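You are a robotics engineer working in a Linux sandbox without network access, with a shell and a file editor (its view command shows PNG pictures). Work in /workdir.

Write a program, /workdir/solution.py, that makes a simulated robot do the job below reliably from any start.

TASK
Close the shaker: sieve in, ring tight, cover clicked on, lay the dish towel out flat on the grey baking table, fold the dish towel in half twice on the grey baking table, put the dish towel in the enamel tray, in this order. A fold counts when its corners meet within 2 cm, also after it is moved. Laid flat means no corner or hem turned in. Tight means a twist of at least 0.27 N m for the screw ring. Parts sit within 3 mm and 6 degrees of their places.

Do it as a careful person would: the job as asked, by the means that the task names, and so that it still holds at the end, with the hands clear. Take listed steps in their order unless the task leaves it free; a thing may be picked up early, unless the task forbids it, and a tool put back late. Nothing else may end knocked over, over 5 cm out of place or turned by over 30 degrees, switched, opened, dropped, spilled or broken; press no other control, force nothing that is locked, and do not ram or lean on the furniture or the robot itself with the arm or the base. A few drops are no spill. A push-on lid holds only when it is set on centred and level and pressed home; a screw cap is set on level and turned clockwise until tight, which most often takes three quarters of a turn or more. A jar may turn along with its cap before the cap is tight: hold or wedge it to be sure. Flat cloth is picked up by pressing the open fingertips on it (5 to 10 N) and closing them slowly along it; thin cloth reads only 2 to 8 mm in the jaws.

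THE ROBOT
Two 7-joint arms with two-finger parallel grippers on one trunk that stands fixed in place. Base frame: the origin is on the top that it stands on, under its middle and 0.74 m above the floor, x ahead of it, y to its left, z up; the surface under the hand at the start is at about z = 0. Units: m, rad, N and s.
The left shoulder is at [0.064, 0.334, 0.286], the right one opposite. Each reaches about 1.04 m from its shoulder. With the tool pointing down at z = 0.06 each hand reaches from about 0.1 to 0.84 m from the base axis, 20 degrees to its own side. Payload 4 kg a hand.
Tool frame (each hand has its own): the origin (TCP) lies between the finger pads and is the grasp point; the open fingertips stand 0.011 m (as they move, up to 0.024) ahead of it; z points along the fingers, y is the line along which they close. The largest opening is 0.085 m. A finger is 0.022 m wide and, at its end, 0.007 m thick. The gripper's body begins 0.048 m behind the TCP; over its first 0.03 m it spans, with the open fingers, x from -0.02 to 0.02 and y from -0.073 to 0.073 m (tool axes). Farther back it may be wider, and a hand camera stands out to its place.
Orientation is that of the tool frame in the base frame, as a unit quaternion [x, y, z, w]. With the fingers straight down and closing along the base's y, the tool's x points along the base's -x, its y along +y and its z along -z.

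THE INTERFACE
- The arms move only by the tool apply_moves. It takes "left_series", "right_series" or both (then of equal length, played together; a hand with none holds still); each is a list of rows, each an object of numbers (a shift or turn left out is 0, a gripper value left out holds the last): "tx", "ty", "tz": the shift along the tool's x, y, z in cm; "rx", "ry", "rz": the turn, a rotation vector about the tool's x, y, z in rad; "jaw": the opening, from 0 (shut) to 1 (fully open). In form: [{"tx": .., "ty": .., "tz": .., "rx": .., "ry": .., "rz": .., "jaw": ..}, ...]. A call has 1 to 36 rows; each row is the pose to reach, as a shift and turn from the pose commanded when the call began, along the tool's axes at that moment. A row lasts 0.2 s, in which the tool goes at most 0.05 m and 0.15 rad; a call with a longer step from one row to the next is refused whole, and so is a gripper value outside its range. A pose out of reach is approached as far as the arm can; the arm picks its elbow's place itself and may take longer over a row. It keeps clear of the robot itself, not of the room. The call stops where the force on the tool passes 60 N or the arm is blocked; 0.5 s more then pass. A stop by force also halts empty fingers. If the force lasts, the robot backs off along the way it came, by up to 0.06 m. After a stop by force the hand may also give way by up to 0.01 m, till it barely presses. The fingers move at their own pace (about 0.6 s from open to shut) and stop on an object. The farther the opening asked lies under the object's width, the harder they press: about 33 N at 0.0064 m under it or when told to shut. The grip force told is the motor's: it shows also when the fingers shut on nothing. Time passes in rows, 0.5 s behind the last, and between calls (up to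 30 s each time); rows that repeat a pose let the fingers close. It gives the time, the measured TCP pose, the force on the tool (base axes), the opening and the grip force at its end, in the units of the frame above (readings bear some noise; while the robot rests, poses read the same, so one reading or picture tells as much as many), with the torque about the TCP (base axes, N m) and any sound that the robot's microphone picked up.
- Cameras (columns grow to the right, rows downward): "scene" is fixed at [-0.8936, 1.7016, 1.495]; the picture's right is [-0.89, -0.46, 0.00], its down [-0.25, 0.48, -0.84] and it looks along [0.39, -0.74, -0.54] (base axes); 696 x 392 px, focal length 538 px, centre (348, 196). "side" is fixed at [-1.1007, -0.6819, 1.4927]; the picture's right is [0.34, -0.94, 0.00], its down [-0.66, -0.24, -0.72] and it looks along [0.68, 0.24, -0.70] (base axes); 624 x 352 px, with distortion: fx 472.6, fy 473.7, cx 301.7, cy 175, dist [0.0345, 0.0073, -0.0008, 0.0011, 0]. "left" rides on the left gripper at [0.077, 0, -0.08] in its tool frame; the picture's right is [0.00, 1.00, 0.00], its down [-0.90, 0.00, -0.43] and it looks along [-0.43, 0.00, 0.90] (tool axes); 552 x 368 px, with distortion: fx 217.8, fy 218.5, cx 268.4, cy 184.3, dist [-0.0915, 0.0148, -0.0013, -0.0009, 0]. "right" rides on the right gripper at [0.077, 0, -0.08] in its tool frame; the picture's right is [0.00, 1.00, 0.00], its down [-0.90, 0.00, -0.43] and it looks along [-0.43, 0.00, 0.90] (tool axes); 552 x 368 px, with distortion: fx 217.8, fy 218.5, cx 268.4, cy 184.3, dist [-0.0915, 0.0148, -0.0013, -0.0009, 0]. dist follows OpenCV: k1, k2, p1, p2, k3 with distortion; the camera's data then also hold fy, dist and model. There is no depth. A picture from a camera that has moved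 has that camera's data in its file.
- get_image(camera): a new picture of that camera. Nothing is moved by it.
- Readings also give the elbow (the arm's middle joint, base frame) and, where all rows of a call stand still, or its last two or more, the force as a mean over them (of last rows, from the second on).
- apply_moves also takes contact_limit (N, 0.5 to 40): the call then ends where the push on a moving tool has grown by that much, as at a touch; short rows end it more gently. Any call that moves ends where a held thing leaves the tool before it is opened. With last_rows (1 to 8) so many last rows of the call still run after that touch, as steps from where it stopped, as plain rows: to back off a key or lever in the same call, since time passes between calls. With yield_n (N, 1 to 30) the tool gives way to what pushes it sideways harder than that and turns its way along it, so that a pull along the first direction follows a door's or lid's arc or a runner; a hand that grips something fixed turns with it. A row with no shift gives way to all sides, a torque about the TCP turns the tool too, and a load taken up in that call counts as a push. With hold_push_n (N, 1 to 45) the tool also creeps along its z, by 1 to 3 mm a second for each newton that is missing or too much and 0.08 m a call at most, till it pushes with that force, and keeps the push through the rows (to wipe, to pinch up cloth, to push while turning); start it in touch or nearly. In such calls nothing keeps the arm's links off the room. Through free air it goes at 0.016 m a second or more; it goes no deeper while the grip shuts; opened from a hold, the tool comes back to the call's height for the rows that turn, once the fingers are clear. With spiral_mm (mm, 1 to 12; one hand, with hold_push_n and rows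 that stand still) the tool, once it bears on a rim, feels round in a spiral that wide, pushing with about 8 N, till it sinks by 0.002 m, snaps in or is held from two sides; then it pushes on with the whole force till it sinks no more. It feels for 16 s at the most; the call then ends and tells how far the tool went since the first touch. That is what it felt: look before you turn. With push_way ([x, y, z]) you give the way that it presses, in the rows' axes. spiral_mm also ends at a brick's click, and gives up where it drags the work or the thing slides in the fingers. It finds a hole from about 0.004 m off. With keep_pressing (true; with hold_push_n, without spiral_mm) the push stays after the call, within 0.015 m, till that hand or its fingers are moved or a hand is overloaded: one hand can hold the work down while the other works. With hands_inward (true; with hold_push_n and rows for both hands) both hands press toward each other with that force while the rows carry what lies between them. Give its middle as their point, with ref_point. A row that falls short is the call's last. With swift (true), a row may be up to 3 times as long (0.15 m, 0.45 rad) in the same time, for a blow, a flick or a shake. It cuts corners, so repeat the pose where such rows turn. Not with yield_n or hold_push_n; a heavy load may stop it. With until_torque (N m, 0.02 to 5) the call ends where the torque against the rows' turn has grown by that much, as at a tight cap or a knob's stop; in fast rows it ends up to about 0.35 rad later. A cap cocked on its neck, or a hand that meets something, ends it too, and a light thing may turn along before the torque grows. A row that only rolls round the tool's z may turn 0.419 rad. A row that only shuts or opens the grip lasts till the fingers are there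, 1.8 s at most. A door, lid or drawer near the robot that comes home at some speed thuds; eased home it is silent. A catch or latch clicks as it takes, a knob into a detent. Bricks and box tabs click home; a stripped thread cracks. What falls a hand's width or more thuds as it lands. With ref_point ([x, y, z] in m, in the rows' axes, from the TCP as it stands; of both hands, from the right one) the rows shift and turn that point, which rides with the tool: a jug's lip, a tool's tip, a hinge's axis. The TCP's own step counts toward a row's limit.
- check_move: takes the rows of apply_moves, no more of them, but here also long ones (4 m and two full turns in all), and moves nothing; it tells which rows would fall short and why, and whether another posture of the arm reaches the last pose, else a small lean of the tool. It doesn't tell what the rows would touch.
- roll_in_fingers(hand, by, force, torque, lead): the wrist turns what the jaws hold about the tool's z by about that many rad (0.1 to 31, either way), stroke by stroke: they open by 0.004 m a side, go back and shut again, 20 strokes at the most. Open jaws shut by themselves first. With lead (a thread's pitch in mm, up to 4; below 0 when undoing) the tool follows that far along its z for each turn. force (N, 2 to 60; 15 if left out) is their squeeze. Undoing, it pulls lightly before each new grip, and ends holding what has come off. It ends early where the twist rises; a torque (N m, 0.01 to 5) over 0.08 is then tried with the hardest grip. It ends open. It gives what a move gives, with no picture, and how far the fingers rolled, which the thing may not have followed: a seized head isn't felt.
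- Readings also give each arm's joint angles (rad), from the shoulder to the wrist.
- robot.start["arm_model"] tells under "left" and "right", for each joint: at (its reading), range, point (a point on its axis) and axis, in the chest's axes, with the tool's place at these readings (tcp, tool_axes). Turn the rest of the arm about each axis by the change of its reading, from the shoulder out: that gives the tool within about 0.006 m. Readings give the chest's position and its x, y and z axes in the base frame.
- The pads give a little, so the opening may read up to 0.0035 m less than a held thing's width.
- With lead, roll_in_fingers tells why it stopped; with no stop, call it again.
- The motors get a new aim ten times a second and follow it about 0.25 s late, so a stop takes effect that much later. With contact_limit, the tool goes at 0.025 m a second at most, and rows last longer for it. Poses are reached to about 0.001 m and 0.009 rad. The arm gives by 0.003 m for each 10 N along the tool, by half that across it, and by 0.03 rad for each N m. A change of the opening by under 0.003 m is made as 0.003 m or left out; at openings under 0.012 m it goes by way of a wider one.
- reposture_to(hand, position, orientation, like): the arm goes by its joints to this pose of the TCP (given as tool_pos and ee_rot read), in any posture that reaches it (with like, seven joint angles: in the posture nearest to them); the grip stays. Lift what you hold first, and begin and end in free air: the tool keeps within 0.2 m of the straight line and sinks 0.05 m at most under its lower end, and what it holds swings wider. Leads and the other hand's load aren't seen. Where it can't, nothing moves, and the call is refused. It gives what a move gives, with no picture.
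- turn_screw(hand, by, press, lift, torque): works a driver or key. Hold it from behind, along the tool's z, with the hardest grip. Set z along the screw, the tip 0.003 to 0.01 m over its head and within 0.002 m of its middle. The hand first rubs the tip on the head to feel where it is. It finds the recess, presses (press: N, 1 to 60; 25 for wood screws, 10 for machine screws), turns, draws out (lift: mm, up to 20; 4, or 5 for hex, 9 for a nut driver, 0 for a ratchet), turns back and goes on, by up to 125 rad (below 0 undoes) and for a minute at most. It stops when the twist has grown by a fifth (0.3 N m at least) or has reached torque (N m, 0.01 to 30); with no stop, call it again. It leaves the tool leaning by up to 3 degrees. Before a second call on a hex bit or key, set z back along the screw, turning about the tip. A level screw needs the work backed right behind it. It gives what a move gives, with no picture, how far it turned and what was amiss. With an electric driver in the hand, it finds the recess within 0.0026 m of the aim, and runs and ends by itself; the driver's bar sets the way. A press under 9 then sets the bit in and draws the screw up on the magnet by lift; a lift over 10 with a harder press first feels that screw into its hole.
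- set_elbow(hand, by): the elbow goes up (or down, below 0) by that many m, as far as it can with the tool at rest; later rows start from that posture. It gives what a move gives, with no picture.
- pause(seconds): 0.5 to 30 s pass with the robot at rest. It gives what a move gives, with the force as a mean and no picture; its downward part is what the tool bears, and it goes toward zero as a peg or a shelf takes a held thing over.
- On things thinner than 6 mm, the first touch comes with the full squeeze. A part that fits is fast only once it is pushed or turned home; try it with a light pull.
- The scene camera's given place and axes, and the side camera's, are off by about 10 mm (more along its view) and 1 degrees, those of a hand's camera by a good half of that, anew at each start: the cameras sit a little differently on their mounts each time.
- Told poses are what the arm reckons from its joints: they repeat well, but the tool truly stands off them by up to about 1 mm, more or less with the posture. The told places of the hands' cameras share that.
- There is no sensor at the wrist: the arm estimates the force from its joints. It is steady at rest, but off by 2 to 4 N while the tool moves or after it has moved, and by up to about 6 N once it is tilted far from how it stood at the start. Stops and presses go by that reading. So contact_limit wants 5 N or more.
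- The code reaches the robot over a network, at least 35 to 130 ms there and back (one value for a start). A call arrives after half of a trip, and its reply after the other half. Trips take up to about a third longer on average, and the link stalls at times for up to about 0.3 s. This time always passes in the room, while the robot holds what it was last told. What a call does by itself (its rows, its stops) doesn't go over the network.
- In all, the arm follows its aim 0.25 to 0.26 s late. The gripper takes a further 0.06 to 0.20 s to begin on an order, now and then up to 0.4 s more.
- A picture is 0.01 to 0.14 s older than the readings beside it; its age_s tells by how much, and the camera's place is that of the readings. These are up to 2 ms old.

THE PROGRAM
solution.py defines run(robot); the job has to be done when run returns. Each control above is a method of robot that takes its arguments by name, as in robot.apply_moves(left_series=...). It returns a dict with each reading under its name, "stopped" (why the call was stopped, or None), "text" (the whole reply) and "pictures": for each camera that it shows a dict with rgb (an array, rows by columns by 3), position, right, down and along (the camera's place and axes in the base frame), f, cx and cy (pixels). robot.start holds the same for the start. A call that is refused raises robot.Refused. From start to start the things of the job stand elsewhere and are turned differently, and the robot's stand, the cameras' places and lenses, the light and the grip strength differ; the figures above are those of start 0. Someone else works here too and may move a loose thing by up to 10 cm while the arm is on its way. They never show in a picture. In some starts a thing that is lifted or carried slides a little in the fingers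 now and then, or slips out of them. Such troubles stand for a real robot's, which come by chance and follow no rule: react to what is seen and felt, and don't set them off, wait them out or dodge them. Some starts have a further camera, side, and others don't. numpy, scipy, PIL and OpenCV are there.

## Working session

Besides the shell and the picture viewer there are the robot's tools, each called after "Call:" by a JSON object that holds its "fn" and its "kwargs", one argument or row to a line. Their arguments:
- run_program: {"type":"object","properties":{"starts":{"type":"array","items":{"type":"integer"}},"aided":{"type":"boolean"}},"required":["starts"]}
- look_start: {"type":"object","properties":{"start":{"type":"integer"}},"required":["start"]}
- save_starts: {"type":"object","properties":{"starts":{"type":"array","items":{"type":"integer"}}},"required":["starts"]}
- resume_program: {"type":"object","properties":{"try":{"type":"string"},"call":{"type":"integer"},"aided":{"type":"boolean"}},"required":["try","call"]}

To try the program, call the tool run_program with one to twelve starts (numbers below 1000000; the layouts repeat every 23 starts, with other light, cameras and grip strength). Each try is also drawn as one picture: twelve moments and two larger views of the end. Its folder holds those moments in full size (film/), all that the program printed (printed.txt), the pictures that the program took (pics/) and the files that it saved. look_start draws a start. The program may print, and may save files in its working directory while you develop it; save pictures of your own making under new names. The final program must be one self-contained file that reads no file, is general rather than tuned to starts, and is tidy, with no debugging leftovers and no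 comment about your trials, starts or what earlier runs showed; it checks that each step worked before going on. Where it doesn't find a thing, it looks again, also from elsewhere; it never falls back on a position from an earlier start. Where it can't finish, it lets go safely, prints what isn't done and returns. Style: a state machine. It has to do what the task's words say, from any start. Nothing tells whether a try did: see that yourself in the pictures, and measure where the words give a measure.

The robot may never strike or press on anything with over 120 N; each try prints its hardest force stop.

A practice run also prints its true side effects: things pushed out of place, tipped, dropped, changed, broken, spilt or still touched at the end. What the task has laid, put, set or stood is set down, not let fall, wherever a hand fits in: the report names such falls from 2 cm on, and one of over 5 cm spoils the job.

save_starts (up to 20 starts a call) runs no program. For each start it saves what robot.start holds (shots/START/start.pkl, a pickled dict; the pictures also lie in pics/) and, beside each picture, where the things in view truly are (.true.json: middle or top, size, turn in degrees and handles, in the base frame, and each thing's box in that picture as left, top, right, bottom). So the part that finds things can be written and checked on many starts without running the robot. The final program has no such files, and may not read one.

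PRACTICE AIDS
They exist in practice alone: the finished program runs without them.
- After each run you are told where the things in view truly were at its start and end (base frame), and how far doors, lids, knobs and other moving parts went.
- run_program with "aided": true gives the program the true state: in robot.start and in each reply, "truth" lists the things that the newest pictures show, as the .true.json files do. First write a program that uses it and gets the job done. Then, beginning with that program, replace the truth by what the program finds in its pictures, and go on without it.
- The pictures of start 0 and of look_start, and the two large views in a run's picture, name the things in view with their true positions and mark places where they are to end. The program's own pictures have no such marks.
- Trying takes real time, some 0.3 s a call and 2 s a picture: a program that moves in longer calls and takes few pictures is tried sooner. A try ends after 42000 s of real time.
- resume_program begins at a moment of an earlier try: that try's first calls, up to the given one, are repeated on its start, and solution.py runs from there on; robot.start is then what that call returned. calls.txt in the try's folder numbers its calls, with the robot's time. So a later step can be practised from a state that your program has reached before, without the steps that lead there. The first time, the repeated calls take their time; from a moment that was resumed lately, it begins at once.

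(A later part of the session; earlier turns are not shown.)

```bash
cd /workdir; cat src/e_sight.py; cat dev/cfeat2.py
```

```text
# ---------------------------------------------------------------- seeing the towel and the tray

LONG, SHORT = 0.49, 0.337       # the towel's sides
CHECK = 0.035                   # from one of its stripes to the next
Tip = collections.namedtuple('Tip', 'place out angle')
Corner = collections.namedtuple('Corner', 'crease height lack')


def disc(radius):
    return cv2.getStructuringElement(cv2.MORPH_ELLIPSE, (2 * radius + 1,) * 2)


def skew(corners):
    """How far a four-sided shape leans: the shift of its second end, toward the robot, against the first."""
    sides = np.roll(corners, -1, axis=0) - corners
    return (sides[0] - sides[2]) @ unit(sides[1] - sides[3]) / 2


def dye(view):
    """How much of the towel's red each pixel shows; wood and enamel, which are yellow too, show none."""
    return view.redness - np.maximum(view.yellowness, 0) * 0.8


class Plan:
    """Views joined into a map of a level plane, with a pixel to the millimetre (rows along x, columns along y)."""

    def __init__(self, views, centre, reach, solids=(), height=0.002):
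        self.origin = vec(centre[0] - reach[0], centre[1] - reach[1], height)
        cells = np.moveaxis(np.mgrid[:int(2000 * reach[0]), :int(2000 * reach[1])], 0, -1)
        points = self.world(cells)
        self.dye, self.level, self.yellow, best = (np.zeros(cells.shape[:2], np.float32) for _ in range(4))
        for view in views:
            coarse = view.project(self.world(np.moveaxis(np.mgrid[1.5:len(cells):4, 1.5:cells.shape[1]:4], 0, -1)))
            pixels = cv2.resize(coarse.astype(np.float32), None, fx=4, fy=4)[:len(cells), :cells.shape[1]]
            pixels = np.pad(pixels, [(0, n - m) for n, m in zip(cells.shape, pixels.shape)], 'edge')
            sharpness = (sample(view.clear(solids, 4), pixels) > 0.99) * (view.place[2] - height) / norm(points - view.place) ** 3
            better = sharpness > best
            for target, image in ((self.dye, dye(view)), (self.level, view.level), (self.yellow, view.yellowness)):
                target[better] = sample(image, pixels)[better]
            best = np.maximum(best, sharpness)
        self.seen = best > 0

    def world(self, cells):
        return self.origin + np.concatenate([cells * 0.001, np.zeros(np.shape(cells)[:-1] + (1,))], axis=-1)

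    def at(self, image, points):
        return sample(image.astype(np.float32), (points - self.origin)[..., 1::-1] * 1000)

    def grain(self, points, way):
        """How well the checks round these points run along and across a direction, from -1 to 1."""
        smooth = cv2.GaussianBlur(self.dye, (0, 0), 1.5)
        slope = (cv2.Sobel(smooth, -1, 0, 1) + 1j * cv2.Sobel(smooth, -1, 1, 0)) * np.exp(-1j * heading(way))
        power = np.abs(slope) ** 2 * cv2.erode(self.seen.astype(np.uint8), disc(5))
        fit, misfit = (self.at(cv2.blur(power * wave(4 * np.angle(slope)), (36, 36)), points) for wave in (np.cos, np.sin))
        return fit / (np.hypot(fit, misfit) + 1e-3)

    def section(self, place, across, inside):
        """Across a strip of the towel that begins at a place: the offsets of its middle and of the nearest pale stripe."""
        offsets, depths = np.arange(-0.2, 0.2, 0.0005), np.arange(0.008, 0.05, 0.001)
        points = place + offsets[:, None, None] * across + depths[:, None] * inside
        seen = self.at(self.seen, points)
        profile = (self.at(self.dye, points) * seen).sum(axis=1) / np.maximum(seen.sum(axis=1), 1)
        dyed, bell = offsets[profile > 0.12], np.cos(np.clip(offsets / CHECK, -1, 1) * PI / 2) ** 2
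        if not len(dyed) or abs(np.ptp(dyed) - SHORT) > 0.03:
            raise Failed("the towel's width is not in view")
        say('WIDTH', mm(dyed[[0, -1]]))  # DEV
        return (dyed[0] + dyed[-1]) / 2, np.angle(-(profile * bell) @ np.exp(2j * PI * offsets / CHECK)) * CHECK / (2 * PI)

    def towel(self):
        """The cells that the towel covers: its checks, with the pale stripes between them closed."""
        dyed = self.dye > np.maximum(0.1, 0.45 * cv2.dilate(self.dye, disc(3)))
        dyed = cv2.morphologyEx(dyed.astype(np.uint8), cv2.MORPH_OPEN, np.ones((3, 3)))
        dyed &= cv2.dilate((self.dye > 0.45).astype(np.uint8), disc(16))
        patches = blobs(cv2.morphologyEx(dyed, cv2.MORPH_CLOSE, disc(9)), 6000)
        if not patches:
            raise Failed('the towel is not in view')
        return patches[0]


class Outline:
    """The edge of the towel on a plan, as points in order round it."""

    def __init__(self, plan):
        self.plan, self.mask = plan, plan.towel()
        cells = max(cv2.findContours(self.mask.astype(np.uint8), cv2.RETR_EXTERNAL, cv2.CHAIN_APPROX_NONE)[0], key=len)
        self.area, cells = cv2.contourArea(cells) * 1e-6, cells[:, 0, ::-1]
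        self.points = plan.world(cells) * [1, 1, 0]
        self.true = cv2.erode(plan.seen.astype(np.uint8), disc(4), borderValue=0)[tuple(cells.T)] > 0
        self.centre = plan.world(np.argwhere(self.mask).mean(axis=0)) * [1, 1, 0]

    def line(self, start, end):
        """The straight piece of edge near a stretch: a point on it, and its direction."""
        along = unit(end - start)
        offsets = self.points[self.true] - start
        near = (0 < offsets @ along) & (offsets @ along < norm(end - start)) & (np.abs(offsets @ np.cross(Z, along)) < 0.02)
        if near.sum() < 25:
            raise Failed("the towel's edge is not in view")
        dx, dy, x, y = cv2.fitLine((offsets[near, :2] * 1000).astype(np.float32), cv2.DIST_L1, 0, 0.01, 0.01).ravel()
        return start + vec(x, y, 0) / 1000, vec(dx, dy, 0) * np.sign(vec(dx, dy, 0) @ along)

    def corner(self, tip, first, second, stretch):
        """Where the edges that leave a tip in about these directions meet, as judged from a stretch of them."""
        for _ in range(2):
            (p, first), (q, second) = (self.line(tip + way * stretch[0], tip + way * stretch[1]) for way in (first, second))
            if abs(first @ second) > 0.9:
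                raise Failed('the towel has no corner there')
            tip = p + first * np.linalg.solve(np.c_[first[:2], -second[:2]], (q - p)[:2])[0]
        return tip

    def tips(self):
        """Where the outline comes to a point: the place, the way it points and its angle."""
        ring, found = gaussian_filter1d(self.points, 3, axis=0, mode='wrap'), []
        back, ahead = (unit(np.roll(ring, shift, axis=0) - ring) for shift in (26, -26))
        angles, out = np.arccos(np.clip((back * ahead).sum(axis=1), -1, 1)), -unit(back + ahead)
        convex = self.plan.at(self.mask, ring - out * 0.01) > self.plan.at(self.mask, ring + out * 0.01)
        angles[~convex | ~minimum_filter1d(self.true, 21, mode='wrap')] = PI
        for i in np.flatnonzero((angles == minimum_filter1d(angles, 51, mode='wrap')) & (angles < 2.5)):
            found.append(Tip(self.points[i], out[i], angles[i]))
        return found

    def long_hem(self, usable=bool):
        """The two tips that are likeliest to be the ends of an uncovered long hem; None if there are none."""
        found = []
        for first, second in itertools.combinations(filter(usable, self.tips()), 2):
            way, length = second.place - first.place, norm(second.place - first.place)
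            if LONG - 0.075 < length < LONG + 0.025:
                line, inside = first.place + np.linspace(0.08, 0.92, 16)[:, None] * way, unit(np.cross(Z, way))
                inside *= np.sign(inside @ (self.centre - first.place))
                straight = self.plan.grain(line + inside * 0.028, way).mean()
                bare = 1 - self.plan.at(self.mask, line - inside * 0.02).mean()
                blunt = sum(max(0, tip.angle - 1.75) for tip in (first, second))
                found.append((straight + 0.5 * bare - blunt - 6 * abs(length - LONG), first, second))
                say('hem', first.place, second.place, 'len %.3f straight %.2f bare %.2f blunt %.2f -> %.2f' % (length, straight, bare, blunt, found[-1][0]))  # DEV
        score, *ends = max(found, key=lambda hem: hem[0], default=[0])
        return ends if score > 0.25 else None

    def corners(self, stretch):
        """The corners of a four-sided towel, anticlockwise, beginning with a long side that runs toward +y or +x."""
        centre, size, angle = cv2.minAreaRect((self.points[:, :2] * 1000).astype(np.float32))
        along = turned(Z * (math.radians(angle) + PI / 2 * (size[1] > size[0])))[:, 0]
        along *= np.sign(along @ (0.5, 1, 0))
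        across = np.cross(Z, along)
        return np.array([self.corner((vec(*centre, 0) + along * a * max(size) / 2 + across * b * min(size) / 2) / 1000,
                                     -along * a, -across * b, stretch) for a, b in ((-1, -1), (1, -1), (1, 1), (-1, 1))])

    def bluntness(self, corners):
        return np.array([norm(self.points - corner).min() for corner in corners])

    def nose(self, corner, out):
        """How far the edge reaches out beyond a corner, and how broad the cloth is just short of there."""
        offsets = self.points[self.true & (norm(self.points - corner) < 0.09)] - corner
        if not len(offsets):
            raise Failed("the towel's corner is not in view")
        reach = (offsets @ out).max()
        return reach, np.ptp(offsets[offsets @ out > reach - 0.004] @ np.cross(Z, out))

    def rectangle(self, long, short, slack, stretch=(0.022, 0.11)):
        """The corners, if the towel is a straight-sided rectangle of this size within the slack; else None."""
        try:
            corners = self.corners(stretch)
        except Failed:
            return None
        sides = np.roll(corners, -1, axis=0) - corners
        points = self.points[self.true & (norm(self.points[:, None] - corners).min(axis=1) > 0.05)]
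        bulge = np.abs(np.einsum('psk,sk->ps', points[:, None] - corners, unit(np.cross(Z, sides)))).min(axis=1).max()
        say('RECT', mm(corners[:, :2]), 'sides', mm(norm(sides)), 'bulge', mm(bulge), 'skew', mm(skew(corners)), 'blunt', mm(self.bluntness(corners)))  # DEV
        return corners if max(*np.abs(norm(sides) - (long, short) * 2), bulge, abs(skew(corners)) / 2) < slack else None

    def middle(self, start, end):
        """The point of the edge halfway between two corners."""
        halfway = (start + end) / 2
        point, along = self.line(halfway - unit(end - start) * 0.07, halfway + unit(end - start) * 0.07)
        return point + along * ((halfway - point) @ along)


class Tray:
    """The enamel tray, found as a rectangle of its size that is creamier than the table."""

    HALF, RIM = vec(0.155, 0.125), 0.028

    def __init__(self, views):
        plan, cell = Plan(views, (0.2, -0.62), (0.264, 0.3), height=self.RIM), 3
        cream = np.clip((cv2.blur(plan.yellow, (5, 5)) - np.percentile(plan.yellow[plan.seen], 40)) / 0.025 - 1, -1, 1)
        votes = (cream * (plan.seen & ~cv2.dilate((plan.dye > 0.15).astype(np.uint8), disc(12)).astype(bool)))[::cell, ::cell]
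        grid, fits = np.moveaxis(np.mgrid[-80:81, -80:81], 0, -1) * cell * 0.001, []
        for yaw in np.radians(np.arange(-90, 90, 2)):
            beyond = (np.abs(grid @ turned(Z * yaw)[:2, :2]) - self.HALF).max(axis=-1)
            band = (np.clip(-beyond / 0.002, -1, 1) * (np.abs(beyond) < 0.03)).astype(np.float32)
            score = cv2.filter2D(votes, -1, band, borderType=cv2.BORDER_CONSTANT) / np.abs(band).sum()
            fits.append((score.max(), yaw, np.array(np.unravel_index(score.argmax(), score.shape))))
        score, yaw, place = max(fits, key=lambda fit: fit[0])
        self.centre, self.axes = plan.world(place * cell) * [1, 1, 0], turned(Z * yaw)
        say('TRAY', self.centre, round(math.degrees(yaw)), float(score))  # DEV
        if score < 0.45:
            raise Failed('the tray is not in view')

    def beyond(self, points):
        """How far points lie outside the rim (below 0: inside)."""
        return (np.abs((points - self.centre) @ self.axes)[..., :2] - self.HALF).max(axis=-1)


def red_patch(view, solids=()):
    """Where the towel lies as one view shows it, as points of the table; None if it does not show."""
    red = cv2.morphologyEx(((dye(view) > 0.45) * view.clear(solids)).astype(np.uint8), cv2.MORPH_OPEN, np.ones((2, 2)))
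    for patch in blobs(cv2.morphologyEx(red, cv2.MORPH_CLOSE, disc(6)), 300)[:2]:
        points = view.on_plane(pixels_of(patch), 0.02) * [1, 1, 0]
        x, y, _ = np.median(points, axis=0)
        if -0.07 < x < WALL_X and WALL_Y < y < 0.47:
            return points
    return None
from cshow import *
cs=cases(sorted(glob.glob('/workdir/runs/100_*')+glob.glob('/workdir/runs/07[59]_*')+glob.glob('/workdir/runs/088_*')))
rows=[];tiles=[]
def nose(v,corner,out):
    side=np.cross(Z,out); a,b=np.mgrid[-0.06:0.03:0.0005,-0.06:0.06:0.0005]
    px=v.project(corner+Z*0.001+a[...,None]*out+b[...,None]*side)
    seen=sample(v.clear((),3),px)>0.99
    red=sample(dye(v),px); warm=sample(v.redness+v.yellowness,px)
    core=cv2.dilate((red>0.4).astype(np.uint8),disc(24))>0
    table=np.median(warm[seen&~core])
    warm=warm-table
    m=(warm>np.maximum(0.1,0.4*cv2.dilate(warm,disc(3))))&core&seen
    m=cv2.morphologyEx(m.astype(np.uint8),cv2.MORPH_OPEN,disc(2))
    m=blobs(cv2.morphologyEx(m,cv2.MORPH_CLOSE,disc(10)))[0]
    A,B=a[m],b[m]; reach=A.max()
    br=[np.ptp(B[A>reach-k])/2-k for k in (0.004,0.007,0.01,0.014)]
    near=A>reach-0.016
    wedge=((A+B)[near].max()+(A-B)[near].max())/2-reach
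    im=(np.clip(sample(v.rgb,px)[...,::-1]*150,0,255)).astype(np.uint8); im[(m^(cv2.erode(m.astype(np.uint8),np.ones((3,3)))>0))]=(0,255,0)
    return reach,br,wedge,im[::-1][20:160,40:200]
for c in cs:
    corner=np.array(c['corner']); vs=[view(f) for f in c['files']]
    out=unit((vs[1].tool[0]-vs[0].tool[0])*[1,1,0])
    try: f=[nose(v,corner,out) for v in vs]
    except Exception as e: print('fail',c['d'],e); continue
    im=np.hstack([f[0][3],f[1][3]]).copy(); cv2.putText(im,'%s %s d%d z%d  w%d %d'%(c['run'][-3:],c['c'],c['d'],c['z'],mm(f[0][2]),mm(f[1][2])),(3,12),0,0.45,(255,0,0),1)
    rows.append((c['d'],'%s %s d%3d z%3d reach %s  b1 %s  b2 %s  wedge %s'%(c['run'][-6:],c['c'],c['d'],c['z'],mm([f[0][0],f[1][0]]),mm(f[0][1]),mm(f[1][1]),np.round([f[0][2]*1e3,f[1][2]*1e3],1)),im))
rows.sort(key=lambda r:r[:2])
for r in rows: print(r[1].replace(',',''))
tiles=[r[2] for r in rows if -11<r[0]<20]
while len(tiles)%6: tiles.append(tiles[0]*0)
cv2.imwrite('/workdir/v/m.png',np.vstack([np.hstack(tiles[i:i+6]) for i in range(0,len(tiles),6)]))
```

```bash
cd /workdir; cat src/z_main.py; cat dev/hooks.py
```

```text
# ---------------------------------------------------------------- the state machine

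State = collections.namedtuple('State', 'action step visits on_failure')


class Job:
    """Each state does one thing and names the next. A failure leads, by way of free hands, to the state's fallback."""

    STEPS = ('sieve in', 'ring tight', 'cover clicked on', 'towel laid flat', 'first fold', 'second fold', 'towel in the tray')

    def __init__(self, robot):
        self.arms = Arms(robot)
        self.eyes = Eyes(self.arms)
        self.shaker = Shaker(self.arms, self.eyes)
        self.spreading = self.folding = None
        self.outline = self.corners = self.hem = self.tray = None   # what was last seen
        self.wiped, self.flaws, self.pulls = False, None, 0         # flaws: which corners could not be smoothed
        self.visits = collections.Counter()
        self.states = {
            'look round': State(self.look_round, 0, 3, 'look round'),
            'sieve': State(self.sieve, 0, 4, 'sieve'),
            'ring': State(self.ring, 1, 4, 'ring'),
            'cover': State(self.cover, 2, 4, 'cover'),
            'turn to towel': State(self.turn_to_towel, 3, 3, 'turn to towel'),
            'untangle': State(self.untangle, 3, 6, 'inspect'),
            'inspect': State(self.inspect, 3, 36, 'untangle'),
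            'spread': State(self.spread, 3, 12, 'inspect'),
            'inspect corners': State(self.inspect_corners, 3, 20, 'inspect'),
            'wipe': State(self.wipe, 3, 10, 'inspect'),
            'smooth': State(self.smooth, 3, 10, 'inspect'),
            'square up': State(self.square_up, 3, 20, 'inspect'),
            'first fold': State(self.first_fold, 4, 6, 'inspect'),
            'inspect half': State(self.inspect_half, 4, 10, 'inspect'),
            'second fold': State(self.second_fold, 5, 8, 'inspect half'),
            'find tray': State(self.find_tray, 6, 8, 'find tray'),
            'inspect quarter': State(self.inspect_quarter, 5, 10, 'inspect'),
            'put away': State(self.put_away, 6, 8, 'find tray'),
            'inspect tray': State(self.inspect_tray, 6, 4, 'inspect'),
        }

    def run(self, name='look round'):
        while name != 'done':
            state = self.states[name]
            self.visits[name] += 1
            say('STATE', name, 'call', self.arms.calls, 't', self.arms.reading['time'])  # DEV
            if name in getattr(self, 'stop', ()) or self.arms.reading['time'] > getattr(self, 'until', 1e9): return  # DEV
            if self.visits[name] > state.visits:
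                return print('Not done:', ', '.join(self.STEPS[state.step:]))
            try:
                name = state.action()
            except Failed as trouble:
                print(f'{name}: {trouble}')
                say('FAILED', name, trouble)  # DEV
                self.free_hands()
                name = state.on_failure
        print('Done:', ', '.join(self.STEPS))

    def free_hands(self):
        for _ in range(3):
            try:
                return self.spreading.let_go() if self.spreading else self.shaker.recover()
            except Failed as trouble:
                print(f'letting go: {trouble}')
                say('FAILED letting go', trouble)  # DEV

    # -- the shaker

    def look_round(self):
        self.shaker.prepare()
        return 'sieve'

    def sieve(self):
        self.shaker.put_sieve_in()
        return 'ring'

    def ring(self):
        self.shaker.screw_ring_on()
        return 'cover'

    def cover(self):
        self.shaker.click_cover_on()
        ring = RING.solid(self.shaker.can + Z * RING.seat, Z)
        self.spreading, self.folding = (kind(self.arms, self.eyes, self.shaker.board, [ring]) for kind in (Spreading, Folding))
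        return 'turn to towel'

    # -- laying the towel flat

    def turn_to_towel(self):
        self.spreading.take_posture()
        return 'untangle'

    def untangle(self):
        self.wiped, self.flaws = False, None
        self.spreading.untangle(filter(self.spreading.clear, self.outline.tips()) if self.outline else ())
        return 'inspect'

    def inspect(self):
        self.outline = None
        self.outline = self.spreading.survey()
        self.corners = self.outline.rectangle(LONG, SHORT, 0.025, stretch=(0.06, 0.28))
        if self.corners is not None and self.spreading.in_place(self.corners):
            return 'inspect corners'
        self.hem = self.outline.long_hem(self.spreading.clear)
        return 'spread' if self.hem else 'untangle'

    def inspect_corners(self):
        """Corners that lie turned over are wiped open and creased ones smoothed; spreading turns up what is tucked under."""
        missing = self.outline.bluntness(self.corners)
        if missing.max() > 0.025 and not self.wiped:
            return 'wipe'
        if self.flaws is None:
            return 'smooth'
        if not self.flaws.any():
            if abs(skew(self.corners)) > 0.002 + 0.0005 * self.pulls:
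                return 'square up'
            if self.outline.rectangle(LONG, SHORT, 0.017) is not None:
                return 'first fold'
        tips = [Tip(corner - out * gap, out, PI / 2) for corner, out, gap in zip(self.corners, outward(self.corners), missing)]
        lacks = missing + self.flaws
        self.hem = tips[:2] if lacks[:2].sum() < lacks[2:].sum() else tips[2:]
        return 'spread'

    def patience(self):
        """The longer the work takes, the more is let pass."""
        return 0.0015 * max(0, self.visits['spread'] - 4)

    def spread(self):
        self.wiped, self.flaws = False, None
        self.spreading.spread(self.hem, self.outline.centre)
        return 'inspect'

    def wipe(self):
        self.wiped, self.flaws = True, None
        for corner, out, missing in zip(self.corners, outward(self.corners), self.outline.bluntness(self.corners)):
            if missing > 0.025:
                self.spreading.wipe(corner, out, missing)
        return 'inspect'

    def smooth(self):
        """The far right corner will end on top of the others, where nothing holds it down."""
        spots, most = list(zip(self.corners, outward(self.corners))), 0.0125 + self.patience()
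        far, near = (self.spreading.smooth(zip(HANDS, hem), most) for hem in (spots[1::-1], spots[2:]))
        self.flaws = np.array([corner.lack > most for corner in (far['right'], far['left'], near['left'], near['right'])])
        self.flaws[0] |= far['right'].height > most / 2
        return 'inspect'

    def square_up(self):
        self.pulls += 1
        self.spreading.square_up(self.corners)
        return 'inspect'

    # -- folding it and putting it away

    def first_fold(self):
        self.pulls = 0
        self.folding.first_fold(self.outline, self.corners)
        return 'inspect half'

    def see_packet(self, long, short, height):
        self.outline = self.folding.survey(height)
        self.corners = self.outline.rectangle(long, short, 0.019)
        if self.corners is None:
            raise Failed('the corners do not meet')

    def inspect_half(self):
        self.see_packet(SHORT + 0.004, LONG / 2 - 0.01, 0.004)
        return 'second fold'

    def second_fold(self):
        self.folding.second_fold(self.outline, self.corners)
        return 'find tray'

    def find_tray(self):
        self.tray = self.folding.find_tray()
        return 'inspect quarter'

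    def inspect_quarter(self):
        self.see_packet(LONG / 2, SHORT / 2, 0.008)
        return 'put away'

    def put_away(self):
        self.folding.put_away(self.corners, self.tray)
        return 'inspect tray'

    def inspect_tray(self):
        if not self.folding.lies_in(self.tray):
            raise Failed('the towel does not lie inside the tray')
        return 'done'


def run(robot):
    Job(robot).run()
def keep(arms, camera, picture, cam=None, tag=''):
    name='p%03d%s'%(arms.calls,camera[0])
    d=dict(picture); d['last']={k:v for k,v in arms.reading.items() if k not in('pictures','arm_model')}; d['truth']=arms.truth; d['cam']=camera
    if cam: d['mount']=cam.mount.copy(); d['grey']=cam.grey
    pickle.dump(d,open(name+'.pkl','wb'))
    cv2.imwrite(name+tag+'.png',picture['rgb'][:,:,::-1])
    if not tag: say(arms.calls,'pic',name)
def thing(arms,name):
    if not isinstance(name,str): name={'can':'shaker can','sieve':'sieve top','ring':'screw ring','cover':'dust cover'}[name.name]
    t=next((t for t in arms.truth or [] if t['name']==name),None)
    return t and {k:v for k,v in t.items() if k in('centre','tilt','own_corners','lies_open','yaw')}
    
def corners(arms):
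    return np.array(thing(arms,'dish towel')['own_corners'])
def gaps(arms,tag):
    t=thing(arms,'dish towel')
    if not t: return say('GAPS',tag,'unseen')
    c=np.array(t['own_corners']); D=lambda i,j:int(1000*norm(c[i]-c[j]))
    say('GAPS',tag,' '.join('(%d %d %d)'%tuple(np.round(p*1000)) for p in c),'01:%d 32:%d 03:%d 12:%d 02:%d 13:%d'%(D(0,1),D(3,2),D(0,3),D(1,2),D(0,2),D(1,3)),t.get('lies_open'))
def snap(eyes,tag,hands=HANDS):
    for h in hands:
        p=eyes.arms.call('get_image',camera=h)['pictures'][h]; keep(eyes.arms,h,p,eyes.cameras.get(h),tag)
    gaps(eyes.arms,tag)
def lowest(arms):
    t=thing(arms,'dish towel')
    if not t: return 'unseen'
    c=np.array(t['own_corners']); return 'true', int(c[:,2].argmin()), c[c[:,2].argmin()].tolist()
def draw(arms,o):
    p=o.plan; im=cv2.applyColorMap(np.clip((p.dye+0.2)*200,0,255).astype(np.uint8),cv2.COLORMAP_TURBO)
    for q,tr in zip(((o.points-p.origin)*1000).astype(int),o.true): im[q[0],q[1]]=255*tr
    t=thing(arms,'dish towel')
    for i,c in enumerate(t['own_corners'] if t else []):
        q=((np.array(c)-p.origin)*1000).astype(int); cv2.circle(im,(int(q[1]),int(q[0])),2,(255,0,255),-1)
    for tip in o.tips():
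        q=((tip.place-p.origin)*1000).astype(int); r=(q+tip.out*30).astype(int); cv2.line(im,(int(q[1]),int(q[0])),(int(r[1]),int(r[0])),(255,255,255) if tip.angle<1.9 else (0,0,0),2)
    cv2.imwrite('p%03dmap.png'%arms.calls,im[::-1,::-1]); gaps(arms,'survey')
def start_no(): return int(os.getcwd().split('start')[-1])
def setup(robot):
    job=Job(robot); arms,eyes,sh=job.arms,job.eyes,job.shaker; f='/workdir/dev/state_%d.pkl'%start_no()
    if not os.path.exists(f):
        sh.prepare()
        pickle.dump(({h:(c.mount,c.grey) for h,c in eyes.cameras.items()},sh.can,[RING.solid(*sh.loose[RING])] if RING in sh.loose else []),open(f,'wb'))
    cams,can,red=pickle.load(open(f,'rb'))
    job.spreading,job.folding=[k(arms,eyes,Board(vec(0.135,0.16,0,0.1,0.125)),red) for k in (Spreading,Folding)]
    for h in HANDS: eyes.cameras[h].mount,eyes.cameras[h].grey=cams[h]
    return job
def peek(eyes,hand='left'):
    eyes.arms.call('get_image',camera=hand); return corners(eyes.arms)
def mm(v): return np.round(np.array(v)*1000).astype(int).tolist()
def restore(robot,run):
    import glob
    job=Job(robot); arms,eyes=job.arms,job.eyes
    for h in HANDS:
        d=pickle.load(open(sorted(glob.glob('/workdir/runs/%s/p*%s.pkl'%(run,h[0])))[-1],'rb'))
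        eyes.cameras[h].mount,eyes.cameras[h].grey=d['mount'],d['grey']
    job.spreading,job.folding=[k(arms,eyes,Board(vec(0.135,0.16,0,0.1,0.125)),[RING.solid(vec(0.196,0.125,0.087),Z)]) for k in (Spreading,Folding)]
    return job
def nearest_corner(arms,corner,out):
    t=thing(arms,'dish towel')
    if not t: return None
    c=np.array(t['own_corners']); i=int(norm(c-corner).argmin()); return 'c%d'%i, 'd', mm((corner-c[i])@out), 'z', mm(c[i,2])
```

```bash
cd /workdir; cat src/d_shaker.py
```

```text
# ---------------------------------------------------------------- closing the shaker

def upright(axis):
    """The turn that takes the vertical to this axis."""
    return turned(unit(np.cross(Z, axis)) * math.acos(min(1.0, axis[2])))


def grip_place(part, base, axis, axes):
    """Where the TCP stands when the lowest corners of the pads are at the part's grip height."""
    width, height = part.grip
    lean = axes[:, 0] @ axis
    crossing = -np.clip(0.014 * lean, -0.007, 0.007)
    return base + axis * (height + (0.011 - abs(crossing)) * abs(lean)) - axes @ [crossing, 0, tip_ahead(width)]


class Shaker:
    """The right hand fetches the parts; the left one holds the can while they are screwed and pressed on."""

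    CARRY = 0.175               # height of the TCP above everything on the board
    PLAY = 0.022                # how much wider than a part the jaws come down
    TWIST = 0.45                # N m, with a margin over what counts as tight
    LEFT_REST = vec(0.45, 0.40, 0.25), down(0.25 * PI, 0.5)

    def __init__(self, arms, eyes):
        self.arms, self.eyes = arms, eyes
        self.board, self.can = None, None
        self.loose = {}                     # poses of the parts that lie about
        self.stack = {CAN: 0}               # the can and the parts on it, with the heights of their undersides
        self.carried = None                 # the part in the right hand and its pose in the tool's frame
        self.turned = 0                     # how far the ring has been screwed on
        self.way_out = None                 # how the left hand gets away from the can that it holds

    # -- seeing

    def find_board(self):
        for spot in ((0.27, 0.0), (0.45, -0.3), (0.3, -0.6), (0.5, 0.1)):
            self.arms.reposture('right', vec(*spot, 0.23), down(heading(spot - SHOULDER['right'][:2]) + 1.15 * PI, LOOK_DOWN))
            view = self.eyes.look('right')
            board = Board.rough(view)
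            if board:
                return board, view
        raise Failed('the board with the shaker was not found')

    def prepare(self):
        """Find the board and calibrate both cameras on it, then find the parts."""
        self.arms.reposture('left', *self.LEFT_REST)
        left = [self.eyes.look('left')]
        self.board, first = self.find_board()
        views = [first] + self.views_round(((0.12, -0.02, 0.18), 1.85, 0.55), ((0, -0.1, 0.19), 1.5, LOOK_DOWN),
                                           ((-0.01, -0.04, 0.2), 1.1, 0.3))
        self.board = calibrate(views)
        self.arms.travel('right', self.board.centre + vec(0.03, -0.1, 0.2), down(1.4 * PI, LOOK_DOWN))
        for offset, yaw, pitch in (((0.2, 0.02, 0.17), 0.1, 0.6), ((0.22, -0.03, 0.12), 0, 1.2)):
            left.append(self.eyes.look_from('left', self.board.centre + offset, down(yaw * PI, pitch)))
        calibrate(left, self.board)
        self.arms.travel('left', *self.LEFT_REST)
        self.find_parts(views + [self.eyes.look('right')])

    def views_round(self, *stations):
        load = self.carried and self.carried[0].solid(*self.carried[1])
        return [self.eyes.look_from('right', self.board.centre + offset, down(yaw * PI, pitch), load)
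                for offset, yaw, pitch in stations]

    def survey(self, turn=0):
        """Look over the board and its surroundings anew."""
        self.rise()
        stations = [((0.13, -0.03, 0.2), 1.5, LOOK_DOWN), ((0, -0.04, 0.2), 1.3, LOOK_DOWN), ((0.06, -0.12, 0.2), 1.5, LOOK_DOWN)]
        wider = [((0.2, 0.08, 0.22), 1.5, 0.3), ((0.2, -0.17, 0.22), 1.5, LOOK_DOWN)]
        self.find_parts(self.views_round(*(wider if turn else []), *stations), 0.21 + 0.09 * turn)

    def find_parts(self, views, reach=0.21):
        """Find the can, by what is or might be on top of it, and then the loose parts."""
        places = grid(self.board.centre, reach, 0.003)
        self.can, self.loose = None, {}
        feet, axes = CAN.resting(self.board, places)
        tops = [*self.stack.items(), *[(p, p.lands) for p in PARTS if p not in self.stack][:1]]
        score, pose = max((search(top, views, feet + Z * height, axes, lambda _: (0.003, 0.003)) for top, height in tops),
                          key=lambda fit: fit[0])
        if score < 0.25:
            return
        self.can = CAN.resting(self.board, pose[0])[0]
        for part in (RING, COVER, SIEVE):
            if part not in self.stack and not (self.carried and part is self.carried[0]):
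                others = self.others(part).items()
                free = np.all([norm((places - base)[:, :2]) > part.radius + other.radius - 0.006 for other, (base, _) in others], axis=0)
                score, pose = search(part, views, *part.resting(self.board, places[free]), lambda base: part.slack(self.board, base),
                                     [other.solid(*pose) for other, pose in others])
                if score > 0.25:
                    self.loose[part] = pose

    def others(self, part):
        return {CAN: (self.can, Z), **{p: pose for p, pose in self.loose.items() if p is not part}}

    def locate(self, part):
        """Make sure that the can's place is known; tells whether this part's is."""
        for turn in range(2):
            if self.can is None or not (part is CAN or part in self.loose):
                self.survey(turn)
        if self.can is None:
            raise Failed('the can was not found')
        return part in self.loose

    def sight(self, part, base, axis, view, solids=(), reach=0.012):
        """Where a part is that should be near this pose, as one picture shows it; None if it is not there."""
        bases = grid(base, reach, 0.001) + Z * base[2]
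        scores = part.evidence(bases, np.tile(axis, (len(bases), 1)), [view], solids)
        slack = (0.002, 0.003 if axis[2] > 0.998 else 0.01)
        base, axis, share = part.fit(bases[scores.argmax()], axis, [view], solids, (2.5, 1.5, 1.5), slack)
        say('sight', part.name, base, 'score %.2f share %.2f' % (scores.max(), share), 'true', (thing(self.arms, part) or {}).get('centre'))  # DEV
        return (base, axis) if scores.max() > 0.25 and share > 0.55 and scores.max() * share > 0.22 else None

    def sight_can(self, view, solids=()):
        """Update the can's place from a picture of its top; tells whether it is still there."""
        top, height = list(self.stack.items())[-1]
        pose = self.sight(top, self.can + Z * height, Z, view, solids)
        self.can = pose and at_height(pose[0], self.can[2])
        return pose is not None

    def sight_held(self):
        """Update where the carried part, which may have slid, is in the fingers; gives the view and the part's hull."""
        part, (offset, axis) = self.carried
        view, place, frame = self.eyes.look('right'), self.arms.place('right'), self.arms.axes('right')
        base, seen, share = max((part.fit(place + frame @ offset - Z * slid, frame @ axis, [view], (), (6, 3, 2, 1.5), (0.008, 0.02))
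                                 for slid in (0, 0.008)), key=lambda fit: fit[2])
        say('held', part.name, frame.T @ (base - place), 'was', offset, frame.T @ seen, share)  # DEV
        if share > 0.6:
            self.carried = part, (frame.T @ (base - place), axis)
        return view, part.solid(base, seen)

    def look_down_on_can(self):
        axes = down(1.25 * PI, LOOK_DOWN)
        self.rise()
        return self.eyes.look_from('right', self.can + Z * 0.165 - unit(axes[:, 0] * [1, 1, 0]) * 0.04, axes)

    def see_can(self):
        """Look straight down on the can, and search for it if it has been moved."""
        for _ in range(3):
            self.locate(CAN)
            if self.sight_can(self.look_down_on_can()):
                return
        raise Failed('the can cannot be made out')

    # -- planning

    def room(self, position, axes, width, part=None):
        """Least distance of a hand from the can, the loose parts other than `part`, the board and the table."""
        centres, radii = hand_spheres(position, axes, width)
        gaps = [centres[:, 2] + 0.008, np.hypot(np.maximum(self.board.beyond(centres)[0], 0),
                                                np.maximum(centres[:, 2] - BOARD_TOP, 0)) + 0.008]
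        for other, (base, axis) in self.others(part).items():
            if other is not part:
                top = base[2] + (0.11 if other is CAN else other.height + other.radius * norm(axis[:2]))
                gaps.append(np.hypot(np.maximum(norm((centres - base)[:, :2]) - other.radius, 0),
                                     np.maximum(centres[:, 2] - top, 0)))
        return (np.min(gaps, axis=0) - radii).min()

    def plan_grip(self, part, base, axis, usual=False):
        """A way to the part: high point, hover point, grip point and the hand's axes. None if there is none."""
        plans, width = [], part.grip[0] + self.PLAY
        for yaw in np.arange(0.75, 2.3, 1 / 12) * PI:
            for pitch in (LOOK_DOWN,) if usual else (LOOK_DOWN, 0.2, 0.65, 0, 0.9):
                axes = upright(axis) @ down(yaw, pitch)
                goal = grip_place(part, base, axis, axes)
                hover = goal + axis * 0.045
                for back in (0, 0.12):
                    high = at_height(hover - axes[:, 2] * back, self.CARRY)
                    room = min(self.room(p, axes, width, part) for p in (goal, hover, 0.7 * hover + 0.3 * high, 0.3 * hover + 0.7 * high))
                    wrist = goal - axes[:, 2] * 0.3
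                    crowding = max(0, 0.2 - norm((wrist - SHOULDER['left'])[:2]))
                    cost = (abs(yaw - 1.45 * PI) * 0.3 + (pitch != LOOK_DOWN) * 0.6 + abs(axes[2, 1]) * 3
                            + max(0, 0.008 - room) * 300 + crowding * 15 + back * (1 if crowding == 0 else -1))
                    if room > 0.004:
                        plans.append((cost, high, hover, goal, axes))
        for _, high, hover, goal, axes in sorted(plans, key=lambda plan: plan[0])[:30]:
            if self.arms.reaches('right', to(high, axes, width), to(hover), to(goal)):
                say('grip plan', part.name, 'cost %.2f' % _, 'z', axes[:, 2], 'x', axes[:, 0], 'room', self.room(goal, axes, width, part))  # DEV
                return high, hover, goal, axes
        return None

    # -- handling

    def rise(self):
        place = self.arms.place('right')
        if place[2] < self.CARRY - 0.01:
            self.arms.move('right', to(at_height(place, self.CARRY)))

    def to_hub(self):
        self.rise()
        self.unwind()
        self.arms.travel('right', self.board.centre + vec(0.05, -0.05, self.CARRY), down(1.4 * PI, LOOK_DOWN))

    def unwind(self):
        """Give the right arm a plain posture again if its wrist has gone round the far side of its straight pose."""
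        for place in ((0.3, 0, 0.24), (0.42, -0.1, 0.3), (0.45, -0.35, 0.35)):
            if abs(self.arms.reading['right_joint angles'][4]) > 1.3:
                with contextlib.suppress(Failed):
                    self.arms.move('right', to(place))
                with contextlib.suppress(Failed):
                    self.arms.reposture('right', place, down(1.25 * PI, 0.2))

    def check_hold(self):
        part = self.carried[0]
        if not part.grip[0] - 0.005 < self.arms.width('right') < 2 * part.radius + 0.003:
            self.carried = None
            raise Failed(f'the {part.name} is not in the jaws')

    def pick(self, part):
        """Take a part up from where it lies."""
        arms, (base, axis) = self.arms, self.loose[part]
        self.unwind()
        plan = self.plan_grip(part, base, axis)
        if plan is None:
            self.to_hub()
            plan = self.plan_grip(part, base, axis)
        if plan is None:
            del self.loose[part]
            raise Failed(f'no grip on the {part.name} is within reach')
        high, hover, goal, axes = plan
        del self.loose[part]
        arms.move('right', to(high, axes, part.grip[0] + self.PLAY), to(hover))
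        pose = self.sight(part, base, axis, self.eyes.look('right'), [CAN.solid(self.can, Z)], 0.006)
        if pose is None:
            arms.move('right', to(high))
            raise Failed(f'the {part.name} is not where it lay')
        base, axis = pose
        goal = grip_place(part, base, axis, axes)
        arms.move('right', to(goal + axis * 0.02))
        if arms.feel('right', goal - arms.place('right'), 9) and norm(arms.place('right') - goal) > 0.003:
            arms.move('right', to(hover), to(high))
            raise Failed(f'the fingers came down on the {part.name}')
        arms.go({'right': to(goal, width=part.grip[0] + 0.005)}, {'right': to(width=part.grip[0] - 0.006), 'rows': 2})
        frame = arms.axes('right')
        self.carried = part, (frame.T @ (base - arms.place('right')) * [1, 0, 1], unit(frame.T @ axis * [1, 0, 1]))
        self.check_hold()
        arms.move('right', to(hover), to(high))
        self.unwind()
        self.check_hold()

    def put_aside(self):
        """Set the carried part down flat on a free spot."""
        arms, (part, held) = self.arms, self.carried
        self.locate(CAN)
        spots = grid(self.board.centre, 0.2, 0.01)
        beyond = self.board.beyond(spots)[0]
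        spots = spots[(beyond < -0.02) | (beyond > part.radius + 0.02)]
        free = np.min([norm((spots - base)[:, :2]) - other.radius * (2 if other is CAN else 1)
                       for other, (base, _) in self.others(part).items()], axis=0)
        cramped = np.maximum(0.46 - norm((spots - SHOULDER['right'])[:, :2]), 0)
        cost = norm(spots - self.board.centre - X * 0.04) - 4 * np.minimum(free, 0.065) + 5 * cramped + (spots[:, 0] < 0.09)
        pitch = math.atan2(held[1][0], -held[1][2])
        self.rise()
        arms.move('right', to(self.board.centre + vec(0.05, -0.04, self.CARRY), down(1.45 * PI, pitch)))
        for spot in spots[np.argsort(cost)[:40:2]]:
            base = part.resting(self.board, spot)[0]
            for yaw in (1.5, 1.25, 1.75, 1.0):
                axes = down(yaw * PI, pitch)
                goal = base - axes @ held[0]
                way = to(at_height(goal, self.CARRY), axes), to(goal + Z * 0.016)
                if self.room(goal, axes, part.grip[0] + self.PLAY, part) > 0.006 and arms.reaches('right', *way):
                    arms.move('right', *way)
                    self.check_hold()
                    arms.feel('right', -Z * 0.022)
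                    self.let_go()
                    self.loose[part] = base, Z
                    return
        raise Failed(f'there is no free spot for the {part.name}')

    def let_go(self):
        self.arms.leave({'right': to(width=self.arms.width('right') + 0.014), 'rows': 3})
        self.carried = None
        self.arms.leave({'right': to(at_height(self.arms.place('right'), self.CARRY))})

    def fetch(self, part):
        """Take a part up in the usual grip, in which the camera looks down its axis."""
        for _ in range(3):
            level = self.loose[part][1][2] > 0.998
            self.pick(part)
            axis = self.carried[1][1]
            if level and abs(math.atan2(axis[0], -axis[2]) - LOOK_DOWN) < 0.05 and abs(self.arms.width('right') - part.grip[0]) < 0.003:
                return
            self.put_aside()
        raise Failed(f'the {part.name} could not be gripped squarely')

    def set_on(self):
        """Set the carried part on the can."""
        arms, part = self.arms, self.carried[0]

        def held():
            return arms.axes('right') @ self.carried[1][0]

        for yaw in (1.25, 1.5, 1.1, 1.35):
            self.locate(CAN)
            axes = down(yaw * PI, LOOK_DOWN)
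            stand = self.can + Z * 0.115 - unit(axes[:, 0] * [1, 1, 0]) * 0.062 - axes @ self.carried[1][0]
            arms.move('right', to(at_height(arms.place('right'), self.CARRY)), to(at_height(stand, self.CARRY), axes), to(stand), to())
            self.check_hold()
            view, load = self.sight_held()
            if not self.sight_can(view, [load]):
                continue
            goal = self.can + Z * part.lands - held()
            above = goal + Z * (0.025 if part is RING else 0.014)
            arms.move('right', to(at_height(goal, stand[2])), to(above))
            arms.settle('right', above, axes)
            touched = arms.feel('right', goal - arms.place('right') - Z * 0.009)
            if arms.place('right')[2] > goal[2] + 0.003:
                self.sight_held()
            short = (arms.place('right') + held() - self.can)[2] - part.lands
            say('set', part.name, touched, 'short', short, 'off', (arms.place('right') - goal)[:2], 'true', thing(arms, part), thing(arms, 'shaker can'))  # DEV
            if touched and short < 0.004:
                return self.let_go()
        raise Failed(f'the {part.name} does not go on')

    def mount(self, part):
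        """Fetch a part, set it on the can and see that it sits there. If it lies nowhere else, it may be there already."""
        if part in self.stack:
            return self.see_can()
        if self.locate(part):
            self.fetch(part)
            self.set_on()
        base, _, share = part.fit(self.can + Z * part.lands, Z, [self.look_down_on_can()], (), (4, 2, 1.5), (0.005, 0.003))
        say('sits', part.name, base - self.can - Z * part.lands, share, 'true', thing(self.arms, part), thing(self.arms, 'shaker can'))  # DEV
        if share < 0.7 or norm((base - self.can)[:2]) > 0.005:
            raise Failed(f'the {part.name} does not sit on the can')
        self.stack[part] = part.lands

    def hold_can(self):
        """The left hand takes the can low down from the side."""
        arms, ways = self.arms, []
        self.arms.move('right', to(at_height(arms.place('right'), self.CARRY + 0.02), down(1.1 * PI, 0.2)))
        arms.travel('left', self.can + vec(0.17, 0.03, 0.14), down(0.05 * PI, 1.1), OPEN)
        for angle in (0, -0.15, 0.2, -0.3, 0.4, 0.7, -0.5, 1.0):
            axes, out = down(angle, 1.4), turned(Z * angle)[:, 0]
            goal = at_height(self.can + out * 0.004, 0.046)
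            way = [goal + out * 0.1 + Z * 0.05, goal + out * 0.065 + Z * 0.003, goal]
            room = min(self.room(p, axes, OPEN, CAN) for p in way + [(way[1] + goal) / 2])
            ways.append((max(0, 0.012 - room), len(ways), way, axes))
        for lack, _, way, axes in sorted(ways):
            if lack < 0.009 and arms.reaches('left', *[to(p, axes) for p in way]):
                arms.move('left', *[to(p, axes) for p in way[:2]])
                if arms.feel('left', way[2] - arms.place('left'), 10) and norm(arms.place('left') - way[2]) > 0.01:
                    arms.move('left', to(way[1]), to(way[0]))
                    raise Failed('the left hand met something on its way to the can')
                arms.go({'left': to(way[2], width=0.062), 'rows': 2}, {'left': to(width=0.046), 'rows': 2})
                self.way_out = way[1::-1]
                if abs(arms.width('left') - 2 * CAN.radius) > 0.004:
                    raise Failed('the left hand missed the can')
                if not self.sight_can(self.eyes.look('right')):
                    raise Failed('the can is not in sight')
                return
        raise Failed('the left hand cannot reach the can')

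    def release_can(self):
        if self.way_out:
            self.arms.leave({'left': to(width=OPEN), 'rows': 3})
            self.arms.move('left', *[to(p) for p in self.way_out])
            self.way_out = None
        self.arms.travel('left', *self.LEFT_REST)

    # -- steps

    def put_sieve_in(self):
        self.mount(SIEVE)

    def screw_ring_on(self):
        arms = self.arms
        self.mount(RING)
        self.hold_can()
        goal = self.can + Z * (RING.seat + 0.006 + tip_ahead(RING.grip[0]))
        arms.move('right', to(goal + Z * 0.04, down(PI), 0.078), to(goal))
        arms.settle('right', goal, down(PI))
        for _ in range(2):
            text = arms.call('roll_in_fingers', hand='right', by=12, force=20, torque=self.TWIST, lead=3)['text']
            self.turned += number_after('fingers rolled:', text)
            self.stack[RING] = RING.seat
            say('true', thing(arms, RING), thing(arms, 'shaker can'))  # DEV
            if 'torque asked' in text:
                break
        arms.leave({'right': to(width=0.08)})
        arms.leave({'right': to(at_height(goal, self.CARRY))})
        self.eyes.look('left')  # DEV
        self.release_can()
        if 'torque asked' not in text or self.turned < 3:
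            raise Failed('the ring did not come tight')

    def click_cover_on(self):
        arms = self.arms
        self.mount(COVER)
        self.hold_can()
        axes = down(1.1 * PI)
        home = self.can + Z * (COVER.seat + COVER.height + tip_ahead(0.016))
        arms.move('right', to(home + Z * 0.04, axes, 0.016), to(home + Z * 0.014))
        arms.feel('right', -Z * 0.018)
        snapped = self.press_home()
        short = (arms.place('right') - home)[2]
        arms.leave({'right': to(at_height(home, self.CARRY))})
        self.eyes.look('left')  # DEV
        say('pressed', snapped, short, 'true', thing(arms, COVER), thing(arms, 'shaker can'))  # DEV
        self.release_can()
        if not snapped and short > 0.001:
            raise Failed('the cover did not click on')

    def press_home(self):
        """Press harder and harder, up to 55 N; tells whether the cover was heard to snap."""
        for push in (20, 36, 45, 50, 55):
            if push <= 45:
                reply = self.arms.call('apply_moves', right_series=[{}] * 6, hold_push_n=push)
            else:
                further = np.clip(0.03 * (push - self.arms.force('right')[2]), 0, 0.2)
                reply = self.arms.call('apply_moves', right_series=[{'tz': float(further)}] * 3)
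            if any(word in reply['text'] for word in ('snap', 'click')):
                return True
        return False

    def recover(self):
        """After a failure: nothing in the hands, both clear of the can, and nothing taken for known."""
        if self.board is None:
            return
        if self.carried and self.arms.width('right') < self.carried[0].grip[0] - 0.005:
            self.carried = None
        self.arms.leave({'right': to(at_height(self.arms.place('right'), max(self.CARRY, self.arms.place('right')[2])))})
        self.release_can()
        self.unwind()
        self.can = None
        if self.carried:
            self.put_aside()
            self.can = None


def number_after(label, text):
    return float(text.split(label)[1].split()[0]) if label in text else 0.0
```

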